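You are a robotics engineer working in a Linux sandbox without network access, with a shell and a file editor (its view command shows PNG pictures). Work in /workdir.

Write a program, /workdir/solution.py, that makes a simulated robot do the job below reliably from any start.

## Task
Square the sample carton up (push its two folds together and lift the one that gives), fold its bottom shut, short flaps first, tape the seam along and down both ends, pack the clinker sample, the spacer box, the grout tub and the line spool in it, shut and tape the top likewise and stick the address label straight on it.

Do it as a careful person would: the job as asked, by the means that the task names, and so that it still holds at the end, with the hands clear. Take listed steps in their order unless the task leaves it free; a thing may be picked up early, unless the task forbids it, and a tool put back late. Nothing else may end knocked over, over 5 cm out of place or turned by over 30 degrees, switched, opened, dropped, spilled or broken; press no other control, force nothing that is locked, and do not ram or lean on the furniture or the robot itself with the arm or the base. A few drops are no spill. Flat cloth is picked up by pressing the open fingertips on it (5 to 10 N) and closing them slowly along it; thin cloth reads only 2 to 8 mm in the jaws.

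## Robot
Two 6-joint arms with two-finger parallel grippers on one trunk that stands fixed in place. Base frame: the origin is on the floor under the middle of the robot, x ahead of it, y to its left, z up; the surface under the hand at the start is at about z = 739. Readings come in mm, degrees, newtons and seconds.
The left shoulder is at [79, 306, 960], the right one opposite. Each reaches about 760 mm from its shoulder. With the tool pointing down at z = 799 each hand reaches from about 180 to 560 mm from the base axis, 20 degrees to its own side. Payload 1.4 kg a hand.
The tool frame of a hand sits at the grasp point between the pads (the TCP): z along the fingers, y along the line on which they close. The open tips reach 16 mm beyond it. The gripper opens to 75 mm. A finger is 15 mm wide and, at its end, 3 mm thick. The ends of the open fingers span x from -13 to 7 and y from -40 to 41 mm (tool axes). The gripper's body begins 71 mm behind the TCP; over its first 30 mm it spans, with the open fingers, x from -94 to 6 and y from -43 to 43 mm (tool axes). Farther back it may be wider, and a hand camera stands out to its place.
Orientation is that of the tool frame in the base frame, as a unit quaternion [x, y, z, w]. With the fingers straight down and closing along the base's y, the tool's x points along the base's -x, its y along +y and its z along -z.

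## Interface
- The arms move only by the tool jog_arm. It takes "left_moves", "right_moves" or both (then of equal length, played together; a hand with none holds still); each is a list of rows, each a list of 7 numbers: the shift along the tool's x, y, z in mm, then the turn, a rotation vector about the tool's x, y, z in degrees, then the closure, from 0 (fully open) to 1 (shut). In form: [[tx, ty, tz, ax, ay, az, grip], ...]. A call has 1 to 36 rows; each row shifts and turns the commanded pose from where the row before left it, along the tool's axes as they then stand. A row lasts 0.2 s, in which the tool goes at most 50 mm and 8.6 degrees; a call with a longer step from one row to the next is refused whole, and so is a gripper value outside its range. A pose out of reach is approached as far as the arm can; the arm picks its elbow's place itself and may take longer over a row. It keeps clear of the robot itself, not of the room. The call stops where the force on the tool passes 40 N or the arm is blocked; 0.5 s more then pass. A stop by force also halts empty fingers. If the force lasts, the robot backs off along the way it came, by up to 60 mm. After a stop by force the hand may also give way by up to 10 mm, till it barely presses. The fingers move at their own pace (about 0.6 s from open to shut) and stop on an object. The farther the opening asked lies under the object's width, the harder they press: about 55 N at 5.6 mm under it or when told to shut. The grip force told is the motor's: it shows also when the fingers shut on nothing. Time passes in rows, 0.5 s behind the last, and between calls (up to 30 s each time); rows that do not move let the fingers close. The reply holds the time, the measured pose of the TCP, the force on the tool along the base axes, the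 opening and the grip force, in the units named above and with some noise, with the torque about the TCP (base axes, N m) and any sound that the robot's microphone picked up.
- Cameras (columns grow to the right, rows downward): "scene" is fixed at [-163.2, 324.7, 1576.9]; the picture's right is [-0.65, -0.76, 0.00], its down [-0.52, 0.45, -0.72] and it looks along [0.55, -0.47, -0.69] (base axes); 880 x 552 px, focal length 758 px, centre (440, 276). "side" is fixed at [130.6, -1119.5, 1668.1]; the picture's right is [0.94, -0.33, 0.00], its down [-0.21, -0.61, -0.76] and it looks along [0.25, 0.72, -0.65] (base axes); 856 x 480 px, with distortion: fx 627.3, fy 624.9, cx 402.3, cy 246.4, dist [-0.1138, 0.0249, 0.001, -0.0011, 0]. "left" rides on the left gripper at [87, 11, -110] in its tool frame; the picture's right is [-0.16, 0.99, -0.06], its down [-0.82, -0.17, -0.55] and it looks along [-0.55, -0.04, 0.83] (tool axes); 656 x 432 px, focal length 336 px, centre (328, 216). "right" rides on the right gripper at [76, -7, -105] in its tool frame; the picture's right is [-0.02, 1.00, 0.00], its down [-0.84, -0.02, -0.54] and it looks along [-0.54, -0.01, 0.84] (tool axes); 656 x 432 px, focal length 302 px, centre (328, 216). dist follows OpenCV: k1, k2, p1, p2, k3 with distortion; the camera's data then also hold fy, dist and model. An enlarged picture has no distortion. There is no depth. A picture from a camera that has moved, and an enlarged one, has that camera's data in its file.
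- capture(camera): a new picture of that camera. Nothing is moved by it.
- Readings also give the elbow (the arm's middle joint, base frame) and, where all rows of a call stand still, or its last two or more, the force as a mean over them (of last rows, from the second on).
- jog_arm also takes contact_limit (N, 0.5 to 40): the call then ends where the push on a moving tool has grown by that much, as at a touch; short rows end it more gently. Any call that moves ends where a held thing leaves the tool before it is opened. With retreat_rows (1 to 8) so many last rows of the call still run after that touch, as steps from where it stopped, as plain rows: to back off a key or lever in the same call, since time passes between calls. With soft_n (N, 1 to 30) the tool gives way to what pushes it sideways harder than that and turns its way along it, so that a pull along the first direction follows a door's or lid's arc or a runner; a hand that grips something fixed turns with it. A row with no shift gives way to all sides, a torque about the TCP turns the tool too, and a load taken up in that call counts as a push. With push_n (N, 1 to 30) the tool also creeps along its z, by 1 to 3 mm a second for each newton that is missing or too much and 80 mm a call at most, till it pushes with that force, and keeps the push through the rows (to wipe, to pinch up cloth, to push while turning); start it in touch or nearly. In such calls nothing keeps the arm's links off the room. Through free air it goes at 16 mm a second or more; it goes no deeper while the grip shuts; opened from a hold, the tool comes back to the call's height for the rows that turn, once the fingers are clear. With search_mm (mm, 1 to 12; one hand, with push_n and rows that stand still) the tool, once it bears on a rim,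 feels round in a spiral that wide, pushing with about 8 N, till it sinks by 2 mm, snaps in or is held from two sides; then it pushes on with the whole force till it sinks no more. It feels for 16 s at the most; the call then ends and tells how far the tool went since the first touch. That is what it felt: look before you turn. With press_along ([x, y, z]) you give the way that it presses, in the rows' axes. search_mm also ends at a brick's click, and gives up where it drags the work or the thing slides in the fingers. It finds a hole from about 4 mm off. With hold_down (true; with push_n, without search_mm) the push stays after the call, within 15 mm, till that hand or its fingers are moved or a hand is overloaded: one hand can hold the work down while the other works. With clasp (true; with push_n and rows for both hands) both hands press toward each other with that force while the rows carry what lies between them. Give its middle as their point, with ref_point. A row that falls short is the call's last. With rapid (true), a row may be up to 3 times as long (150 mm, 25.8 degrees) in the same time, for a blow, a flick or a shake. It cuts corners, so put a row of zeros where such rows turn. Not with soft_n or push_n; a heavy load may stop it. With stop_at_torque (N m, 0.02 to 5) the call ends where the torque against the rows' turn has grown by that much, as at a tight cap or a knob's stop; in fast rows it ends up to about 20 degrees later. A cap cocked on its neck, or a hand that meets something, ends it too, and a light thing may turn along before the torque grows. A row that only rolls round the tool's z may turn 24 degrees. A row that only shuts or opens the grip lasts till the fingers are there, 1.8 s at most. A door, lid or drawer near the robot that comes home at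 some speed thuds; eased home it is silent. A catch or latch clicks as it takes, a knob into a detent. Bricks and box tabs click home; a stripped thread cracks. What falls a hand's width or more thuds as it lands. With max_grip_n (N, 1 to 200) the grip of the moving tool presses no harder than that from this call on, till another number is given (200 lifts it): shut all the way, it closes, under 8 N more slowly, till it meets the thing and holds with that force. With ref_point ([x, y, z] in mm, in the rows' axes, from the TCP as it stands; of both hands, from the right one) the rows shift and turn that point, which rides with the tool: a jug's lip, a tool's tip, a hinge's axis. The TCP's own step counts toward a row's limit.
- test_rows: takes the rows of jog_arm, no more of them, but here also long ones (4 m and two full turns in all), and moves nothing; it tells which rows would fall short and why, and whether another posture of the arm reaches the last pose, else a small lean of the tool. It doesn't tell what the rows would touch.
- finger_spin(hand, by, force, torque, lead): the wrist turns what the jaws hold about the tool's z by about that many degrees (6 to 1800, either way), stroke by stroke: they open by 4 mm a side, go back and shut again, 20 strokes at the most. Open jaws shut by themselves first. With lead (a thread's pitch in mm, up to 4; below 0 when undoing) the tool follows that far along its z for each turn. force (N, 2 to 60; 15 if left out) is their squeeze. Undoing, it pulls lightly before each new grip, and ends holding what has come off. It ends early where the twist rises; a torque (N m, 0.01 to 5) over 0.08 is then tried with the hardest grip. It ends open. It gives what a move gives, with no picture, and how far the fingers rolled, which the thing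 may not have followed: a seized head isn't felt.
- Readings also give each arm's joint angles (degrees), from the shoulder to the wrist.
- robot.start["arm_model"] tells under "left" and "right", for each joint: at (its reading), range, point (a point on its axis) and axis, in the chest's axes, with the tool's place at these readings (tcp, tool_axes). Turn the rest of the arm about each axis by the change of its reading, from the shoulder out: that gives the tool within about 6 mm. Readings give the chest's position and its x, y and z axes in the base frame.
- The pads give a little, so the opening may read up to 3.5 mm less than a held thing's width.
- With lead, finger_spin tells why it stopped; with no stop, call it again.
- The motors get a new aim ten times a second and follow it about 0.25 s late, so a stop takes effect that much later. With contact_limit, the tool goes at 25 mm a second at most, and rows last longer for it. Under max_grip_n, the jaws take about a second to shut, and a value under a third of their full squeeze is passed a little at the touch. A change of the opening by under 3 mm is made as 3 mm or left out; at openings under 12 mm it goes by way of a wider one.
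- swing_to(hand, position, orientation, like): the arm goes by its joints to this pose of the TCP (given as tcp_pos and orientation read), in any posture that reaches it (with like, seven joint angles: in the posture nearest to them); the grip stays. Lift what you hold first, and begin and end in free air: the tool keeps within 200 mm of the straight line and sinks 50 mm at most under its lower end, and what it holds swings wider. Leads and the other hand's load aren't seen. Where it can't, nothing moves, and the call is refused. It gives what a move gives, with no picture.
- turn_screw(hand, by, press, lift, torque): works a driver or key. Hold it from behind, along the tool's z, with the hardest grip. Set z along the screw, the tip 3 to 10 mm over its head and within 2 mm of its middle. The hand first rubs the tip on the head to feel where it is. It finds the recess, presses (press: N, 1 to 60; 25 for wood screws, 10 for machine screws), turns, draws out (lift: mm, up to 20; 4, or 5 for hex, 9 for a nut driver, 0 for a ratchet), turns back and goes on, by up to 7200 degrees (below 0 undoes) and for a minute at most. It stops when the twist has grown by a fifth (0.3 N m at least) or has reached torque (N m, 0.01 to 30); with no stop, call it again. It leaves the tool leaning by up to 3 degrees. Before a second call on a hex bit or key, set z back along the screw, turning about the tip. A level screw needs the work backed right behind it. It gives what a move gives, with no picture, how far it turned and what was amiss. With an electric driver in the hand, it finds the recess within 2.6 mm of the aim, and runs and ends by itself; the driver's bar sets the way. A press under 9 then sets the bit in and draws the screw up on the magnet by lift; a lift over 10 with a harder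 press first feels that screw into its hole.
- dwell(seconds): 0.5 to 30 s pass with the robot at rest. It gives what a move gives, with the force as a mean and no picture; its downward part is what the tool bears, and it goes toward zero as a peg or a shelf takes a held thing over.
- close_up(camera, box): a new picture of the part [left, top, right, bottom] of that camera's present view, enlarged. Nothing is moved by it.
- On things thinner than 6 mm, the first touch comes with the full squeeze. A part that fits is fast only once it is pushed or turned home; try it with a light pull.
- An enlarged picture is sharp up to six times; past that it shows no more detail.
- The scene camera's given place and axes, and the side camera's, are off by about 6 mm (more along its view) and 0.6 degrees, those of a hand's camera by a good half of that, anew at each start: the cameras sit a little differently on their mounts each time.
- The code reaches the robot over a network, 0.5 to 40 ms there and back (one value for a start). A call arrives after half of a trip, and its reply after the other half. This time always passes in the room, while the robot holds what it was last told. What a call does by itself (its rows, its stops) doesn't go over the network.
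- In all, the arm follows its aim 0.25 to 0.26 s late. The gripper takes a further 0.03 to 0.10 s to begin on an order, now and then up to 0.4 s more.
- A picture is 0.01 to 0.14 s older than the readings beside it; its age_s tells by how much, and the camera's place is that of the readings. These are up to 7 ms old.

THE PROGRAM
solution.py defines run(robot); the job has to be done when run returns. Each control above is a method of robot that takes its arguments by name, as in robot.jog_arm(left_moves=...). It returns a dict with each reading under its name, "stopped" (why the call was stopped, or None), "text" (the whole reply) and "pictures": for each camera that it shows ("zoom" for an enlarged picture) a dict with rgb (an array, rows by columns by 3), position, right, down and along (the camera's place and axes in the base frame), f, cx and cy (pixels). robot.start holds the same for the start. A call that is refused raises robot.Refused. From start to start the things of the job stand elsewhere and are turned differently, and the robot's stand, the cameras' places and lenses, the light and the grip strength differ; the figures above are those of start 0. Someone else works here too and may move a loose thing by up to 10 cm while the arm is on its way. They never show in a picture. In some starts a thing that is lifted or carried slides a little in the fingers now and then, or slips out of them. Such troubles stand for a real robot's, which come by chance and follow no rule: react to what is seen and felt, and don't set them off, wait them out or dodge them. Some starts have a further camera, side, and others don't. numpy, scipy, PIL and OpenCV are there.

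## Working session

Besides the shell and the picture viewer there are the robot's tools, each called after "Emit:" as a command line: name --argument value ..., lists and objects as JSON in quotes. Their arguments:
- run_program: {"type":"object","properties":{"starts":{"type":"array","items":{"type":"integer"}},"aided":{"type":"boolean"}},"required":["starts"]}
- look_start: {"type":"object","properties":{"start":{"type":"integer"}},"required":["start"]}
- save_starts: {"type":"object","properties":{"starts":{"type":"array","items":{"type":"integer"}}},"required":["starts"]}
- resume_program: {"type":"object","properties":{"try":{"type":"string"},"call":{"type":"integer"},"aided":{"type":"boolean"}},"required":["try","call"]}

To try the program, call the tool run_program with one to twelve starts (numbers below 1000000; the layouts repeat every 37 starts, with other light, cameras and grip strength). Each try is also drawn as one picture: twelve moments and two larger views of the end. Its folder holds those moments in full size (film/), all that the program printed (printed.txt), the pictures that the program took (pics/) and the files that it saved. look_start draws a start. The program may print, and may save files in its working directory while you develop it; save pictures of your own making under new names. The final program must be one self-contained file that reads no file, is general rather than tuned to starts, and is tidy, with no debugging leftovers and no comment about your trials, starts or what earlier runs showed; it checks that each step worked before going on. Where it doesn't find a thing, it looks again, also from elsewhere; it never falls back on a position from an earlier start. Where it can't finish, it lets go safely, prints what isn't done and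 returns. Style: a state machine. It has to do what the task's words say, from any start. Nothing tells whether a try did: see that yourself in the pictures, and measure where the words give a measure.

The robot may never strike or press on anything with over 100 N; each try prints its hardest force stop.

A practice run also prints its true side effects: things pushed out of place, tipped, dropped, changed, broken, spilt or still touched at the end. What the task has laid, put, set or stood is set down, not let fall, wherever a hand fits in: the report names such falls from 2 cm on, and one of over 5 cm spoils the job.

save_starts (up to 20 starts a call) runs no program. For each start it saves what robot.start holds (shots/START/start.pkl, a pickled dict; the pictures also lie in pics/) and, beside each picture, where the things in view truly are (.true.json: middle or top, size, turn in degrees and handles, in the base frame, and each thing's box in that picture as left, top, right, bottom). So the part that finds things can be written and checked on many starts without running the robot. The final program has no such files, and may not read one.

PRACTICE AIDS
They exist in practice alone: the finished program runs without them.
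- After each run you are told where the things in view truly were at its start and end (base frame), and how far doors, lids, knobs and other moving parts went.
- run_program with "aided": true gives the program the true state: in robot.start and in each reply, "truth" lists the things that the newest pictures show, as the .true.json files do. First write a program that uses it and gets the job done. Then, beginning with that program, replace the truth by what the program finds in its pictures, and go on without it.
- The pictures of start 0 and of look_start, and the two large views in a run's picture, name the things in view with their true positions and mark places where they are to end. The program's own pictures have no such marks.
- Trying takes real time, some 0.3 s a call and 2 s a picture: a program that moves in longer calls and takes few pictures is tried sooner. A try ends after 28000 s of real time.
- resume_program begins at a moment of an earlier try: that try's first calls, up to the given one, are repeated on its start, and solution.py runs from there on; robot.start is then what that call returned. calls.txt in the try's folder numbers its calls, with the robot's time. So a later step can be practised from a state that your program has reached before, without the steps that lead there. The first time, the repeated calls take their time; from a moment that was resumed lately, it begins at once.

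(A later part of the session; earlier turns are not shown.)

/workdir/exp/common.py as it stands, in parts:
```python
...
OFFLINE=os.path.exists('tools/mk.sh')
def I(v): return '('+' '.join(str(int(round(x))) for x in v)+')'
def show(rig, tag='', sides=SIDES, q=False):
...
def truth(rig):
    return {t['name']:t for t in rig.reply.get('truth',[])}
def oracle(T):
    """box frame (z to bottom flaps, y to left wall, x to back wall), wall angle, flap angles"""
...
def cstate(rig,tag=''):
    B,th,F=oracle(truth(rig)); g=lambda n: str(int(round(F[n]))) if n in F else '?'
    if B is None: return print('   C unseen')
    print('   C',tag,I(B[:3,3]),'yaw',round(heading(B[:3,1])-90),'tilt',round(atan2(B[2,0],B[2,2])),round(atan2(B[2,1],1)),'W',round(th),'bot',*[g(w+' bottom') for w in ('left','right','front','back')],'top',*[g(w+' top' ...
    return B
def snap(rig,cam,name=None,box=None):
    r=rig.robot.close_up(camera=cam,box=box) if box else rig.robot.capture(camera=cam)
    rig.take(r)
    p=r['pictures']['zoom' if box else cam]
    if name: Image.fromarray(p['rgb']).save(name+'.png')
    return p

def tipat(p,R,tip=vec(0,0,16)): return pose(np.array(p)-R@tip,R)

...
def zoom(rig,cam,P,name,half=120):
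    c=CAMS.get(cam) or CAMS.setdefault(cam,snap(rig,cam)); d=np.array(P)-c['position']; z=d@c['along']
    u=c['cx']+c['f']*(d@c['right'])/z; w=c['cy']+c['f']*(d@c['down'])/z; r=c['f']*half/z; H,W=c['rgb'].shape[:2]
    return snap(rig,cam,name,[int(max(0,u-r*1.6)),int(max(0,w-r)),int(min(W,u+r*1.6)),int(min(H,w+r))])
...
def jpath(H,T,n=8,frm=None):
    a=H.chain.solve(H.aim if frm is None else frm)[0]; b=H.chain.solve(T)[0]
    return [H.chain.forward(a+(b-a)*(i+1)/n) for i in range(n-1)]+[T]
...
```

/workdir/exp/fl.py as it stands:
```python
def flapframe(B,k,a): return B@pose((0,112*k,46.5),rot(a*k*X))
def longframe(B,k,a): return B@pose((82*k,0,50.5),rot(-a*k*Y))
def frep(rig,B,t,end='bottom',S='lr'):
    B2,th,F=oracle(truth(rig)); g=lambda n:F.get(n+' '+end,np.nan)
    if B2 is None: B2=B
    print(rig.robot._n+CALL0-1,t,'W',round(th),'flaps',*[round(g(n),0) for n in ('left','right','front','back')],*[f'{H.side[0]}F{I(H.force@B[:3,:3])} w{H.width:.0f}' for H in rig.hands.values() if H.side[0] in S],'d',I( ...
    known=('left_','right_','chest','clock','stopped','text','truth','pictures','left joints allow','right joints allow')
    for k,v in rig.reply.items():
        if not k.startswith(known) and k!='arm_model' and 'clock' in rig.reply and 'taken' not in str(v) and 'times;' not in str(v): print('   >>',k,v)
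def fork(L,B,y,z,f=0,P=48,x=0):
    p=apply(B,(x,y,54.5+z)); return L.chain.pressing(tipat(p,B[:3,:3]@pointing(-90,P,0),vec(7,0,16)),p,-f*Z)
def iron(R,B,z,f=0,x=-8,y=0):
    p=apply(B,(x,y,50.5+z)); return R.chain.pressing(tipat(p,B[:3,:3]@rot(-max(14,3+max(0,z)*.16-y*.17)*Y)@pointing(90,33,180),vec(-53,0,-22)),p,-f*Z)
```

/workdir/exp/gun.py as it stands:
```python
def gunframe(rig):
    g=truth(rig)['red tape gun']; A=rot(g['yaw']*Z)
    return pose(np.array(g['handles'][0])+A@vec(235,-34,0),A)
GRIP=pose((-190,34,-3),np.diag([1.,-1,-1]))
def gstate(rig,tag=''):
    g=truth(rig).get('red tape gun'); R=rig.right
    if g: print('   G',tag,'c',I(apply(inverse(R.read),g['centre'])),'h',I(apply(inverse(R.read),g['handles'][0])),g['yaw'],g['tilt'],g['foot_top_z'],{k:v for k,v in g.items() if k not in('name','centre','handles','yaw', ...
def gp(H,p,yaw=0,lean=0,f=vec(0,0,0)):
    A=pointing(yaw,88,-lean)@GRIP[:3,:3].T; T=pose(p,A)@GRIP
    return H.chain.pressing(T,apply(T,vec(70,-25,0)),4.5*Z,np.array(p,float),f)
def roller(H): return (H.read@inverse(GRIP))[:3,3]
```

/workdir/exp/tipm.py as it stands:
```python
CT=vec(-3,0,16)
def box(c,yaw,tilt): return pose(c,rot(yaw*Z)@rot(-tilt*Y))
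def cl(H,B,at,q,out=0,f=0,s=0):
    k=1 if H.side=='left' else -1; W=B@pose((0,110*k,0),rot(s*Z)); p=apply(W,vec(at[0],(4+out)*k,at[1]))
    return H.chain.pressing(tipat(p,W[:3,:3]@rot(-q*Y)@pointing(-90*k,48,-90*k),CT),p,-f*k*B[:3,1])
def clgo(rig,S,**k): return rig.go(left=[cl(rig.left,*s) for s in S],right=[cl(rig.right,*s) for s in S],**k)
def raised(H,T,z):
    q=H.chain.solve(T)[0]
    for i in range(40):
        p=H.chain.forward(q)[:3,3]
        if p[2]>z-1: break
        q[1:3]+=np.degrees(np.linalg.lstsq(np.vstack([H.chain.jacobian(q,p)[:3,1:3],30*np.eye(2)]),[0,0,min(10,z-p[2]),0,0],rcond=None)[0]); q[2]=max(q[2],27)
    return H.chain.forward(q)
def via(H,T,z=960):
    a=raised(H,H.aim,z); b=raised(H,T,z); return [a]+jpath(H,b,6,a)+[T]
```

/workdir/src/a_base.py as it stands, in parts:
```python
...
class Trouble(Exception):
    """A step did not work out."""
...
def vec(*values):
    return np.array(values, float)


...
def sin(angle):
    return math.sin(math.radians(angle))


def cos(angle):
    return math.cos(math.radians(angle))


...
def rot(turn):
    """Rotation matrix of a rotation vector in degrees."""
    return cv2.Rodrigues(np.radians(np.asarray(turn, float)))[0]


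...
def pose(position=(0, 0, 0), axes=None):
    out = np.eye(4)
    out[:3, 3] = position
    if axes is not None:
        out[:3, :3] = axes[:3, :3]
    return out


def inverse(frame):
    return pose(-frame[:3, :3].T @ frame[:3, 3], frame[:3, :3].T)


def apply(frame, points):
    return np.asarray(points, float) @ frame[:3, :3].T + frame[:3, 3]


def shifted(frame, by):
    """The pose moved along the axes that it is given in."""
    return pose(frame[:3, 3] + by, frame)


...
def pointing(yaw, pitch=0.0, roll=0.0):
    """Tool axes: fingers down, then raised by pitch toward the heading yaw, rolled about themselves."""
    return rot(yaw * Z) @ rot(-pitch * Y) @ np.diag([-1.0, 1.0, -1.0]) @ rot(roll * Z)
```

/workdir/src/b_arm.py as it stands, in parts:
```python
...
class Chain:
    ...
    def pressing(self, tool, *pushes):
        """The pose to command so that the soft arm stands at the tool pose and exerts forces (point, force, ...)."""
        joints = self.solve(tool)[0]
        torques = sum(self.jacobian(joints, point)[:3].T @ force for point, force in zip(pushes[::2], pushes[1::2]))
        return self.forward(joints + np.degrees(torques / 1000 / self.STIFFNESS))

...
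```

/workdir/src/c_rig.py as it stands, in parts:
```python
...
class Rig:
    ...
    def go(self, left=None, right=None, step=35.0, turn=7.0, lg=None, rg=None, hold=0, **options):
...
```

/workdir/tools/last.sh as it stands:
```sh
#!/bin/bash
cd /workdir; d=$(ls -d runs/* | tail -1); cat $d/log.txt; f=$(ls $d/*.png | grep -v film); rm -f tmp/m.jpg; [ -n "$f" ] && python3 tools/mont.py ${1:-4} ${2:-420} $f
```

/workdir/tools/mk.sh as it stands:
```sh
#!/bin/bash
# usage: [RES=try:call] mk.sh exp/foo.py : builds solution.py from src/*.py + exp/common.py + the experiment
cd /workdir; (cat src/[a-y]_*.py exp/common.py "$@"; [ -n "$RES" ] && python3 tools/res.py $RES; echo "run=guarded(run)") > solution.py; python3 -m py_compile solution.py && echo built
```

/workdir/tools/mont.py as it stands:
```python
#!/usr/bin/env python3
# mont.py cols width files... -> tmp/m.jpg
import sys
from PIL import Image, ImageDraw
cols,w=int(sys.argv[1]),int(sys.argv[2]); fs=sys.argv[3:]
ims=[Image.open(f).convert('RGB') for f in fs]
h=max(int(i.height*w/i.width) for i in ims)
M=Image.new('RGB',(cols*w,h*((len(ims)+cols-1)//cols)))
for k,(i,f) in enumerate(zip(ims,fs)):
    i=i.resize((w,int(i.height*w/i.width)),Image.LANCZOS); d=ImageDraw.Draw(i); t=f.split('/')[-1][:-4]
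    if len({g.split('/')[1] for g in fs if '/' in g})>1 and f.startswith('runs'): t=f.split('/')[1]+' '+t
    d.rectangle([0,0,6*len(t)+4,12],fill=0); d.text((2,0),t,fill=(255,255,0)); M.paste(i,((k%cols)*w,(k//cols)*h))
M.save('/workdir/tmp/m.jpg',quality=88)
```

Emit:
resume_program --try "039_start4" --call 193 --aided true

```text
start 4: the program ran to its end; ended at 279 s after 13 calls; force stops 0; side effects: sample carton front bottom is still touched; sample carton back bottom is still touched; picture: runs/040_start4/film.png
truly, at the start (base frame, mm): sample carton middle [358.0, -124.0, 737.0], turned -82.0 degrees; clinker sample middle [323.0, 127.0, 747.0], turned -91.0 degrees; sample carton inside top [314.0, -130.0, 818.0], turned -82.0 degrees; spacer box middle [471.0, 233.0, 753.0], turned 93.0 degrees; grout tub middle [590.0, 248.0, 753.0], turned -60.0 degrees; line spool middle [436.0, 146.0, 752.0], turned -93.0 degrees; address label middle [537.0, 104.0, 810.0], turned -95.0 degrees; sample carton left bottom flap middle [268.0, -107.0, 743.0], turned to 0.0 degrees (shut 90.0, open 0.0); sample carton left wall middle [354.0, -94.0, 743.0], turned to 2.0 degrees (shut 90.0, open 0.0); sample carton front bottom flap middle [268.0, -137.0, 737.0], turned to 0.0 degrees (shut 90.0, open 0.0); sample carton left top flap middle [441.0, -82.0, 743.0], turned to 0.0 degrees (shut 90.0, open 0.0); sample carton front top flap middle [449.0, -112.0, 737.0], turned to 0.0 degrees (shut 90.0, open 0.0); sample carton back bottom flap middle [290.0, -295.0, 746.0], turned to 0.0 degrees (shut 90.0, open 0.0); sample carton back wall middle [380.0, -283.0, 746.0], turned to 178.0 degrees (shut 90.0, open 0.0); sample carton right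 bottom flap middle [298.0, -325.0, 739.0], turned to -0.0 degrees (shut 90.0, open 0.0); sample carton right wall middle [385.0, -313.0, 739.0], turned to 2.0 degrees (shut 90.0, open 0.0)
truly, at the end (base frame, mm): sample carton middle [384.0, -201.0, 866.0], turned -64.0 degrees; clinker sample middle [323.0, 127.0, 747.0], turned -91.0 degrees; sample carton inside top [457.0, -165.0, 911.0], turned -64.0 degrees; spacer box middle [471.0, 233.0, 753.0], turned 93.0 degrees; grout tub middle [590.0, 248.0, 753.0], turned -60.0 degrees; line spool middle [428.0, 117.0, 761.0], turned -54.0 degrees; address label middle [537.0, 105.0, 810.0], turned -96.0 degrees; sample carton front bottom flap middle [407.0, -189.0, 948.0], turned to 40.1 degrees (shut 90.0, open 0.0); sample carton left bottom flap middle [426.0, -102.0, 913.0], turned to 89.5 degrees (shut 90.0, open 0.0); sample carton back bottom flap middle [495.0, -149.0, 919.0], turned to 86.9 degrees (shut 90.0, open 0.0); sample carton left wall middle [409.0, -65.0, 866.0], turned to 89.0 degrees (shut 90.0, open 0.0); sample carton right bottom flap middle [489.0, -229.0, 913.0], turned to 89.6 degrees (shut 90.0, open 0.0); sample carton back wall middle [532.0, -131.0, 866.0], turned to 91.0 degrees (shut 90.0, open 0.0); sample carton right wall middle [507.0, -266.0, 866.0], turned to 89.0 degrees (shut 90.0, open 0.0); sample carton front top flap middle [383.0, -201.0, 775.0], turned to -0.1 degrees (shut 90.0, open 0.0); sample carton left top flap middle [409.0, -65.0, 779.0], turned to 0.2 degrees (shut 90.0, open 0.0)
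truly, parts that move: sample carton left bottom flap turns from 90 (shut) to 0 (open) degrees: 0 at the start, 0 to 104.9 on the way, 89.5 at the end; sample carton left wall turns from 90 (shut) to 0 (open) degrees: 2 at the start, 2 to 90.1 on the way, 89 at the end; sample carton front bottom flap turns from 90 (shut) to 0 (open) degrees: 0 at the start, -1.7 to 73 on the way, 40.1 at the end; sample carton left top flap turns from 90 (shut) to 0 (open) degrees: 0 at the start, 0 to 0.2 on the way, 0.2 at the end; sample carton front top flap turns from 90 (shut) to 0 (open) degrees: 0 at the start, -0.1 to 2.5 on the way, -0.1 at the end; sample carton back bottom flap turns from 90 (shut) to 0 (open) degrees: 0 at the start, 0 to 86.9 on the way, 86.9 at the end; sample carton back wall turns from 90 (shut) to 0 (open) degrees: 178 at the start, 89.9 to 178 on the way, 91 at the end; sample carton right bottom flap turns from 90 (shut) to 0 (open) degrees: -0 at the start, -0 to 95.7 on the way, 89.6 at the end
```

```bash
cd /workdir && tools/last.sh 3 480 | cut -c1-200
```

```text
   C  (434 -175 866) yaw 26 tilt 0 0 W 89 bot 87 86 39 33 top 0 ? 2 ?
198 60 W 90 flaps 86.0 86.0 39.0 40.0 lF(0 1 2) w75 rF(0 0 -1) w0 d (5 -1 0) (0 0 -1)
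200 50 W 90 flaps 89.0 89.0 38.0 77.0 lF(-1 0 5) w75 rF(1 0 0) w0 d (24 0 0) (0 0 0)
202 30 W 90 flaps 89.0 89.0 38.0 79.0 lF(-1 3 10) w75 rF(0 0 0) w0 d (24 0 0) (0 0 0)
204 0 W 89 flaps 90.0 90.0 40.0 87.0 lF(-2 8 18) w75 rF(0 0 0) w0 d (26 -3 0) (0 0 0)
Traceback (most recent call last):
  File "solution.py", line 371, in run
    try: f(robot)
         ~^^^^^^^
  File "solution.py", line 469, in run
    if not OFFLINE and oracle(truth(rig))[2].get('front bottom',90)<75: raise Trouble('open')
                                                                        ^^^^^^^^^^^^^^^^^^^^^
<run_path>.Trouble: open
```

View /workdir/tmp/m.jpg

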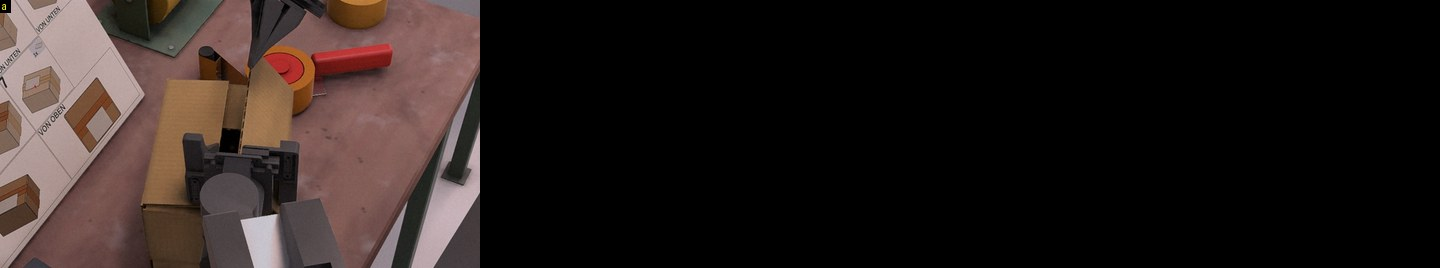

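```bash
cd /workdir
cat >> exp/fl.py <<'E'
def rfork(R,B,x,z,f=0,y=-45,p=15):
    P=apply(B,(x,y,54.5+z)); return R.chain.pressing(tipat(P,B[:3,:3]@pointing(90,p,180),vec(-13,0,16)),P,-f*Z)
E
cat > exp/e17.py <<'E'
def run(robot):
    rig=Rig(robot); R=rig.right; L=rig.left
    snap(rig,'side'); B=cstate(rig)
    if OFFLINE: B=box((434,-174,866),27,0)
    rep=lambda t: frep(rig,B,t)
    for k in (1,-1):
        def tp(a,y=76,r=53,f=0,P=72):
            F=longframe(B,k,a); p=apply(F,(0,y,r)); return L.chain.pressing(tipat(p,F[:3,:3]@pointing(-90,P,0),CT),p,-f*Z)
        if k<0:
            rig.go(left=via(L,tp(0,135),1000),lg=0); rig.go(left=tp(0),step=15,hold=2)
            rig.go(lg=1,hold=2); rep('pinch')
            rig.go(left=[tp(a,f=4) for a in (0,15,30,45,60,76)],step=8,turn=5,hold=2); rep(76)
            rig.go(right=rfork(R,B,22,32,5),step=8,hold=1); rep('lifted')
            rig.go(right=rfork(R,B,0,32,5),rg=.4,step=12,hold=1); rep('opened')
            rig.go(right=rfork(R,B,0,16,11),step=8,hold=1); rep('both')
        else: rig.go(right=[rfork(R,B,22,45),rfork(R,B,22,16,5)],step=15,hold=1); rep('tip')
        rig.go(left=tp(76),lg=.86,hold=1); rig.go(left=tp(76,140),step=12); rep('free')
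        rig.go(right=rfork(R,B,22*(k>0),0,12 if k>0 else 20),step=8,hold=2); rep('flat')
    zoom(rig,'side',B[:3,3]+60*Z,'a',160)
    if not OFFLINE and oracle(truth(rig))[2].get('front bottom',90)<75: raise Trouble('open')
    rig.go(left=[fork(L,B,140,40,P=65),fork(L,B,50,30,P=45)],lg=.35); snap(rig,'left','a1'); snap(rig,'side')
    for f in (3,11,19): rig.go(left=fork(L,B,50,0,f,45),step=10,hold=1)
    rig.go(right=[rfork(R,B,0,0),rfork(R,B,0,30,y=-70)],step=15); rep('left'); zoom(rig,'side',B[:3,3]+60*Z,'b',160); snap(rig,'left','c')
    rig.go(right=via(R,pose((400,-520,950),pointing(-30,30,0)),1000),rg=.2)
    G=pose(vec(460,-566,764)+rot(43*Z)@vec(235,-34,0),rot(43*Z)); T=G@GRIP
    rig.go(right=[shifted(T,100*Z)],rg=0.2); rig.go(right=T,step=15,hold=2)
    rig.go(rg=1,hold=3); rig.go(right=shifted(T,100*Z),step=12,hold=3)
    H=gp(R,apply(B,(0,-200,40)),27,-20)
    rig.go(right=jpath(R,H),step=20,turn=5,hold=3); show(rig,'hang','r',True); snap(rig,'right'); gstate(rig); snap(rig,'left','d'); snap(rig,'side','s1'); rep('end')
E
RES=39:171 tools/mk.sh exp/sq.py exp/tipm.py exp/gun.py exp/fl.py exp/e17.py && python3 tools/dry.py 39:171 2>&1 | grep -v flap | tail -5
```

```text
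built
    else: rig.go(right=[rfork(R,B,22,45),rfork(R,B,22,16,5)],step=15,hold=1); rep('tip')
          ~~~~~~^^^^^^^^^^^^^^^^^^^^^^^^^^^^^^^^^^^^^^^^^^^^^^^^^^^^^^^^^^^^
  File "/workdir/solution.py", line 270, in go
    raise Trouble(f"the {s} hand cannot reach {tool[:3, 3].round()} {joints.round()} {spare:.1f}")
solution.Trouble: the right hand cannot reach [ 465. -199.  993.] [ 2. 40. 52. 90. 71. 62.] -2.3
```

```bash
cd /workdir && python3 - <<'E'
s=open('exp/fl.py').read()
s=s[:s.index('def rfork')]+'''def rfork(R,B,x,z,f=0,y=-55,p=-5):
    P=apply(B,(x,y,54.5+z)); return R.chain.pressing(tipat(P,B[:3,:3]@rot(-max(0,z-20)*.3*Y)@pointing(90,p,180),CT),P,-f*Z)
'''
open('exp/fl.py','w').write(s)
E
RES=39:171 tools/mk.sh exp/sq.py exp/tipm.py exp/gun.py exp/fl.py exp/e17.py && python3 tools/dry.py 39:171 2>&1 | grep -v flap | tail -5
```

```text
built
TIGHT 189 14 (186 187 4 865)
TIGHT 192 1 (187 187 6 865)
TIGHT 193 1 (187 187 3 865)
dry ok
```

```bash
cd /workdir && sed -i 's/y=-55,p=-5/y=-72,p=-5/' exp/fl.py && sed -i 's/fork(L,B,50,/fork(L,B,60,/g' exp/e17.py
RES=39:171 tools/mk.sh exp/sq.py exp/tipm.py exp/gun.py exp/fl.py exp/e17.py && python3 tools/dry.py 39:171 2>&1 | grep -v flap | tail -5
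```

```text
built
dry ok
```

Emit:
resume_program --try "039_start4" --call 171 --aided true

```text
start 4: the program ran to its end; ended at 307 s after 62 calls; force stops 0; side effects: sample carton back bottom is still touched; sample carton front bottom is still touched; parcel gun is still touched; picture: runs/041_start4/film.png
truly, at the start (base frame, mm): sample carton middle [358.0, -124.0, 737.0], turned -82.0 degrees; clinker sample middle [323.0, 127.0, 747.0], turned -91.0 degrees; sample carton inside top [314.0, -130.0, 818.0], turned -82.0 degrees; spacer box middle [471.0, 233.0, 753.0], turned 93.0 degrees; grout tub middle [590.0, 248.0, 753.0], turned -60.0 degrees; line spool middle [436.0, 146.0, 752.0], turned -93.0 degrees; address label middle [537.0, 104.0, 810.0], turned -95.0 degrees; sample carton left bottom flap middle [268.0, -107.0, 743.0], turned to 0.0 degrees (shut 90.0, open 0.0); sample carton left wall middle [354.0, -94.0, 743.0], turned to 2.0 degrees (shut 90.0, open 0.0); sample carton front bottom flap middle [268.0, -137.0, 737.0], turned to 0.0 degrees (shut 90.0, open 0.0); sample carton left top flap middle [441.0, -82.0, 743.0], turned to 0.0 degrees (shut 90.0, open 0.0); sample carton front top flap middle [449.0, -112.0, 737.0], turned to 0.0 degrees (shut 90.0, open 0.0); sample carton back bottom flap middle [290.0, -295.0, 746.0], turned to 0.0 degrees (shut 90.0, open 0.0); sample carton back wall middle [380.0, -283.0, 746.0], turned to 178.0 degrees (shut 90.0, open 0.0); sample carton right bottom flap middle [298.0, -325.0, 739.0], turned to -0.0 degrees (shut 90.0, open 0.0); sample carton right wall middle [385.0, -313.0, 739.0], turned to 2.0 degrees (shut 90.0, open 0.0)
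truly, at the end (base frame, mm): sample carton middle [348.0, -209.0, 866.0], turned -68.0 degrees; clinker sample middle [323.0, 127.0, 747.0], turned -91.0 degrees; sample carton inside top [424.0, -178.0, 911.0], turned -68.0 degrees; spacer box middle [471.0, 233.0, 753.0], turned 93.0 degrees; grout tub middle [590.0, 248.0, 753.0], turned -60.0 degrees; line spool middle [428.0, 117.0, 761.0], turned -54.0 degrees; address label middle [537.0, 105.0, 810.0], turned -96.0 degrees; sample carton left bottom flap middle [398.0, -115.0, 913.0], turned to 90.0 degrees (shut 90.0, open 0.0); sample carton front bottom flap middle [386.0, -193.0, 917.0], turned to 90.3 degrees (shut 90.0, open 0.0); red tape gun middle [573.0, -438.0, 1023.0], turned 122.0 degrees; sample carton left wall middle [384.0, -76.0, 866.0], turned to 88.2 degrees (shut 90.0, open 0.0); sample carton back bottom flap middle [464.0, -167.0, 917.0], turned to 90.3 degrees (shut 90.0, open 0.0); sample carton back wall middle [502.0, -152.0, 866.0], turned to 91.8 degrees (shut 90.0, open 0.0); sample carton right bottom flap middle [453.0, -246.0, 913.0], turned to 90.0 degrees (shut 90.0, open 0.0); sample carton left top flap middle [384.0, -77.0, 779.0], turned to 0.2 degrees (shut 90.0, open 0.0); sample carton front top flap middle [348.0, -209.0, 775.0], turned to -0.0 degrees (shut 90.0, open 0.0)
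truly, parts that move: sample carton left bottom flap turns from 90 (shut) to 0 (open) degrees: 0 at the start, 0 to 104.9 on the way, 90 at the end; sample carton left wall turns from 90 (shut) to 0 (open) degrees: 2 at the start, 2 to 88.2 on the way, 88.2 at the end; sample carton front bottom flap turns from 90 (shut) to 0 (open) degrees: 0 at the start, -2.3 to 90.3 on the way, 90.3 at the end; sample carton left top flap turns from 90 (shut) to 0 (open) degrees: 0 at the start, 0 to 0.2 on the way, 0.2 at the end; sample carton front top flap turns from 90 (shut) to 0 (open) degrees: 0 at the start, 0 to 1.2 on the way, -0 at the end; sample carton back bottom flap turns from 90 (shut) to 0 (open) degrees: 0 at the start, 0 to 90.3 on the way, 90.3 at the end; sample carton back wall turns from 90 (shut) to 0 (open) degrees: 178 at the start, 91.8 to 178 on the way, 91.8 at the end; sample carton right bottom flap turns from 90 (shut) to 0 (open) degrees: -0 at the start, -0 to 95.7 on the way, 90 at the end
```

```bash
cd /workdir && tools/last.sh 3 480 | cut -c1-200
```

```text
   C  (435 -174 866) yaw 27 tilt 0 0 W 88 bot 88 89 0 76 top 0 ? 1 ?
174 tip W 88 flaps 88.0 89.0 -0.0 77.0 lF(0 -1 4) w3 rF(1 0 1) w0 d (0 0 0) (0 0 0)
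178 free W 88 flaps 88.0 89.0 -0.0 77.0 lF(-1 -1 -1) w11 rF(0 0 3) w0 d (0 0 0) (0 0 0)
180 flat W 88 flaps 90.0 90.0 -0.0 90.0 lF(0 -1 0) w11 rF(-1 -1 11) w0 d (0 0 0) (0 0 0)
186 pinch W 88 flaps 90.0 90.0 -2.0 90.0 lF(0 1 0) w3 rF(-1 0 10) w0 d (0 0 0) (0 0 0)
188 76 W 88 flaps 90.0 90.0 74.0 90.0 lF(1 1 5) w3 rF(-1 0 12) w0 d (-1 0 0) (0 0 0)
190 lifted W 88 flaps 89.0 90.0 74.0 83.0 lF(-1 1 6) w3 rF(0 0 0) w0 d (-1 0 0) (0 0 0)
192 opened W 88 flaps 89.0 90.0 74.0 83.0 lF(0 0 5) w3 rF(4 -1 0) w45 d (-10 0 1) (-1 0 -2)
194 both W 88 flaps 89.0 90.0 74.0 83.0 lF(-1 -1 4) w3 rF(0 0 4) w45 d (-12 1 0) (0 0 -2)
198 free W 88 flaps 89.0 90.0 74.0 83.0 lF(1 0 -1) w10 rF(-1 0 5) w45 d (-13 1 0) (0 0 -3)
200 flat W 88 flaps 89.0 90.0 76.0 85.0 lF(0 -1 0) w10 rF(3 -2 22) w45 d (-23 1 -1) (0 0 -3)
214 left W 88 flaps 89.0 90.0 77.0 83.0 lF(-1 1 19) w49 rF(1 1 -7) w45 d (-18 1 0) (0 0 -3)
#230 hang R(576 -438 1075) e(-1 -3 -30) a(3 5 -1) F(1 -1 -4) w22 q(-31 23 98 -28 33 17)
   G  c (50 -16 -1) h (-44 -4 -1) 122.0 87 [856.0, 1190.0] {}
233 end W 88 flaps 90.0 90.0 90.0 90.0 lF(-1 0 18) w48 rF(1 -1 -4) w22 d (-12 -2 0) (0 0 -5)
```

View /workdir/tmp/m.jpg

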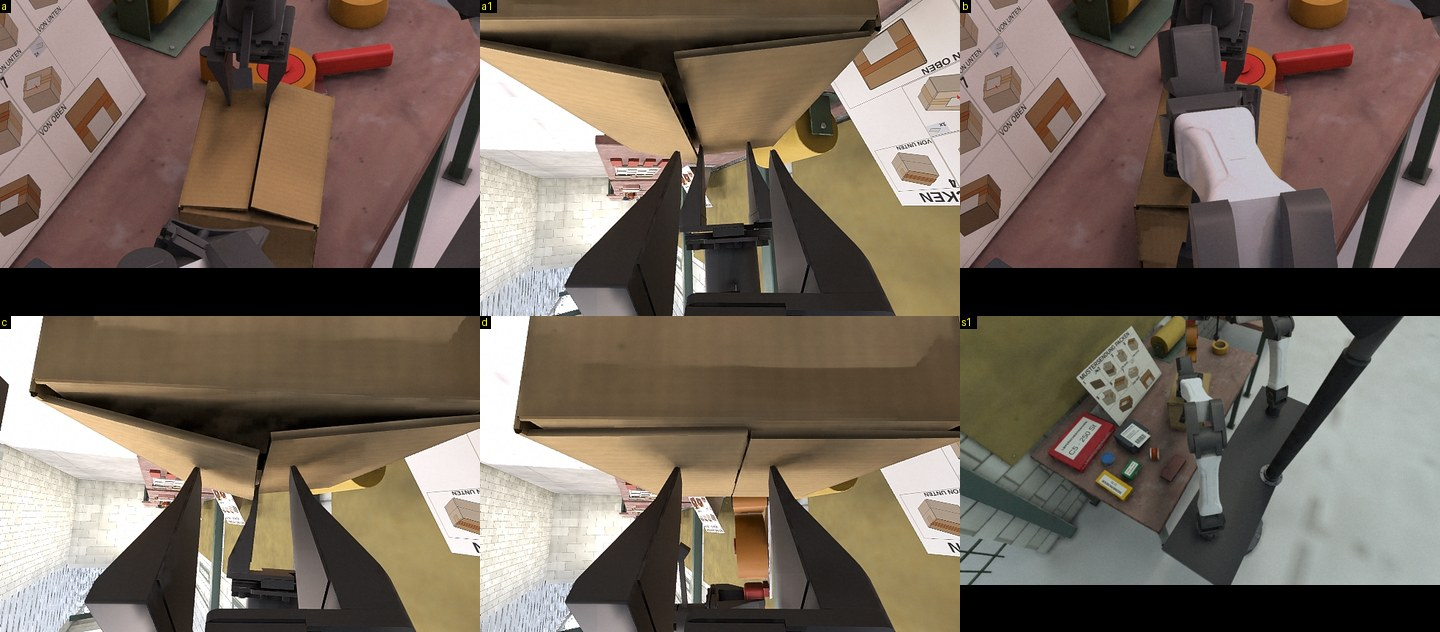

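```bash
cd /workdir
cat > exp/e18.py <<'E'
def run(robot):
    rig=Rig(robot); R=rig.right; L=rig.left; L.grip=.35
    B=box((425,-180.5,866),22,0); snap(rig,'side')
    def g(y,z,lean,fy=0,fz=0): return gp(R,apply(B,(0,y,z)),22,lean,B[:3,:3]@vec(0,fy,fz))
    def rep(t): frep(rig,B,t+I(apply(inverse(B),roller(R))))
    rig.go(right=g(-150,0,-30),hold=2); rep('near')
    rig.go(right=g(-126,0,-30),step=8,hold=2); rep('touch')
    rig.go(right=g(-126,0,-30,6),step=8,hold=5); rep('press')
    for z in (25,52): rig.go(right=g(-126,z,-30,6),step=6,hold=2); rep('up')
    zoom(rig,'scene',B[:3,3],'a',200); snap(rig,'side')
    rig.go(right=[g(-114-12*cos(a),54.5+12*sin(a),-30+a*.4,6*cos(a),-6*sin(a)) for a in (20,45,70,90)],step=6,turn=4,hold=2); rep('edge'); snap(rig,'left','b',[230,150,450,300]); snap(rig,'side')
    for y in (-90,-60): rig.go(right=g(y,66.5,6,0,-6),step=6,hold=2); rep('top')
    zoom(rig,'scene',B[:3,3],'c',200); zoom(rig,'side',B[:3,3]+60*Z,'d',160); snap(rig,'left','e')
E
RES=41:233 tools/mk.sh exp/sq.py exp/tipm.py exp/gun.py exp/fl.py exp/e18.py && python3 tools/dry.py 41:233 2>&1 | grep -v flap | tail -5
```

```text
built
dry ok
```

Emit:
resume_program --try "041_start4" --call 233 --aided true

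```text
start 4: the program ran to its end; ended at 326 s after 26 calls; force stops 0; side effects: sample carton back bottom is still touched; sample carton front bottom is still touched; parcel gun is still touched; picture: runs/042_start4/film.png
truly, at the start (base frame, mm): sample carton middle [358.0, -124.0, 737.0], turned -82.0 degrees; clinker sample middle [323.0, 127.0, 747.0], turned -91.0 degrees; sample carton inside top [314.0, -130.0, 818.0], turned -82.0 degrees; spacer box middle [471.0, 233.0, 753.0], turned 93.0 degrees; grout tub middle [590.0, 248.0, 753.0], turned -60.0 degrees; line spool middle [436.0, 146.0, 752.0], turned -93.0 degrees; address label middle [537.0, 104.0, 810.0], turned -95.0 degrees; sample carton left bottom flap middle [268.0, -107.0, 743.0], turned to 0.0 degrees (shut 90.0, open 0.0); sample carton left wall middle [354.0, -94.0, 743.0], turned to 2.0 degrees (shut 90.0, open 0.0); sample carton front bottom flap middle [268.0, -137.0, 737.0], turned to 0.0 degrees (shut 90.0, open 0.0); sample carton left top flap middle [441.0, -82.0, 743.0], turned to 0.0 degrees (shut 90.0, open 0.0); sample carton front top flap middle [449.0, -112.0, 737.0], turned to 0.0 degrees (shut 90.0, open 0.0); sample carton back bottom flap middle [290.0, -295.0, 746.0], turned to 0.0 degrees (shut 90.0, open 0.0); sample carton back wall middle [380.0, -283.0, 746.0], turned to 178.0 degrees (shut 90.0, open 0.0); sample carton right bottom flap middle [298.0, -325.0, 739.0], turned to -0.0 degrees (shut 90.0, open 0.0); sample carton right wall middle [385.0, -313.0, 739.0], turned to 2.0 degrees (shut 90.0, open 0.0)
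truly, at the end (base frame, mm): sample carton middle [349.0, -208.0, 866.0], turned -68.0 degrees; clinker sample middle [323.0, 127.0, 747.0], turned -91.0 degrees; sample carton inside top [425.0, -178.0, 911.0], turned -68.0 degrees; spacer box middle [471.0, 233.0, 753.0], turned 93.0 degrees; grout tub middle [590.0, 248.0, 753.0], turned -60.0 degrees; line spool middle [428.0, 117.0, 761.0], turned -54.0 degrees; address label middle [537.0, 105.0, 810.0], turned -96.0 degrees; sample carton left bottom flap middle [398.0, -114.0, 913.0], turned to 90.0 degrees (shut 90.0, open 0.0); sample carton front bottom flap middle [386.0, -193.0, 917.0], turned to 90.3 degrees (shut 90.0, open 0.0); red tape gun middle [465.0, -269.0, 1075.0], turned -112.0 degrees; sample carton left wall middle [384.0, -76.0, 866.0], turned to 88.2 degrees (shut 90.0, open 0.0); sample carton back bottom flap middle [465.0, -167.0, 917.0], turned to 90.3 degrees (shut 90.0, open 0.0); sample carton back wall middle [502.0, -152.0, 866.0], turned to 91.8 degrees (shut 90.0, open 0.0); sample carton right bottom flap middle [453.0, -246.0, 913.0], turned to 90.0 degrees (shut 90.0, open 0.0); sample carton left top flap middle [384.0, -76.0, 779.0], turned to 0.2 degrees (shut 90.0, open 0.0); sample carton front top flap middle [348.0, -208.0, 775.0], turned to -0.2 degrees (shut 90.0, open 0.0)
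truly, parts that move: sample carton left bottom flap turns from 90 (shut) to 0 (open) degrees: 0 at the start, 0 to 90 on the way, 90 at the end; sample carton left wall turns from 90 (shut) to 0 (open) degrees: 2 at the start, 2 to 88.2 on the way, 88.2 at the end; sample carton front bottom flap turns from 90 (shut) to 0 (open) degrees: 0 at the start, -2.3 to 90.3 on the way, 90.3 at the end; sample carton left top flap turns from 90 (shut) to 0 (open) degrees: 0 at the start, 0 to 0.2 on the way, 0.2 at the end; sample carton front top flap turns from 90 (shut) to 0 (open) degrees: 0 at the start, -0.2 to 0.4 on the way, -0.2 at the end; sample carton back bottom flap turns from 90 (shut) to 0 (open) degrees: 0 at the start, 0 to 90.3 on the way, 90.3 at the end; sample carton back wall turns from 90 (shut) to 0 (open) degrees: 178 at the start, 91.8 to 178 on the way, 91.8 at the end; sample carton right bottom flap turns from 90 (shut) to 0 (open) degrees: -0 at the start, -0 to 90 on the way, 90 at the end
```

```bash
cd /workdir && tools/last.sh 3 520 | cut -c1-200
```

```text
236 near(0 -150 -1) W 88 flaps 90.0 90.0 90.0 90.0 lF(-1 0 18) w48 rF(1 -1 -4) w22 d (0 0 0) (0 0 0)
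238 touch(1 -132 0) W 88 flaps 90.0 90.0 90.0 90.0 lF(-1 0 18) w48 rF(1 -2 -4) w22 d (0 0 0) (0 0 0)
240 press(0 -128 1) W 88 flaps 90.0 90.0 90.0 90.0 lF(-1 0 18) w48 rF(0 -6 -4) w22 d (0 0 0) (0 0 0)
   >> heard rip
242 up(-1 -128 21) W 88 flaps 90.0 90.0 90.0 90.0 lF(-1 0 18) w48 rF(0 -5 -6) w22 d (0 0 0) (0 0 0)
   >> heard rip
244 up(-18 -76 65) W 88 flaps 90.0 90.0 90.0 90.0 lF(-1 -1 17) w48 rF(0 -1 -4) w22 d (1 0 0) (0 0 0)
   >> heard rip
249 edge(-3 -103 64) W 88 flaps 90.0 90.0 90.0 90.0 lF(-1 -1 16) w48 rF(0 0 2) w22 d (1 0 0) (0 0 0)
   >> heard rip
253 top(-2 -91 64) W 88 flaps 90.0 90.0 90.0 90.0 lF(-2 0 17) w48 rF(1 -1 1) w22 d (1 0 0) (0 0 0)
   >> heard rip
255 top(0 -64 65) W 88 flaps 90.0 90.0 90.0 90.0 lF(-1 0 17) w48 rF(1 -1 1) w22 d (1 0 0) (0 0 0)
   >> heard rip
```

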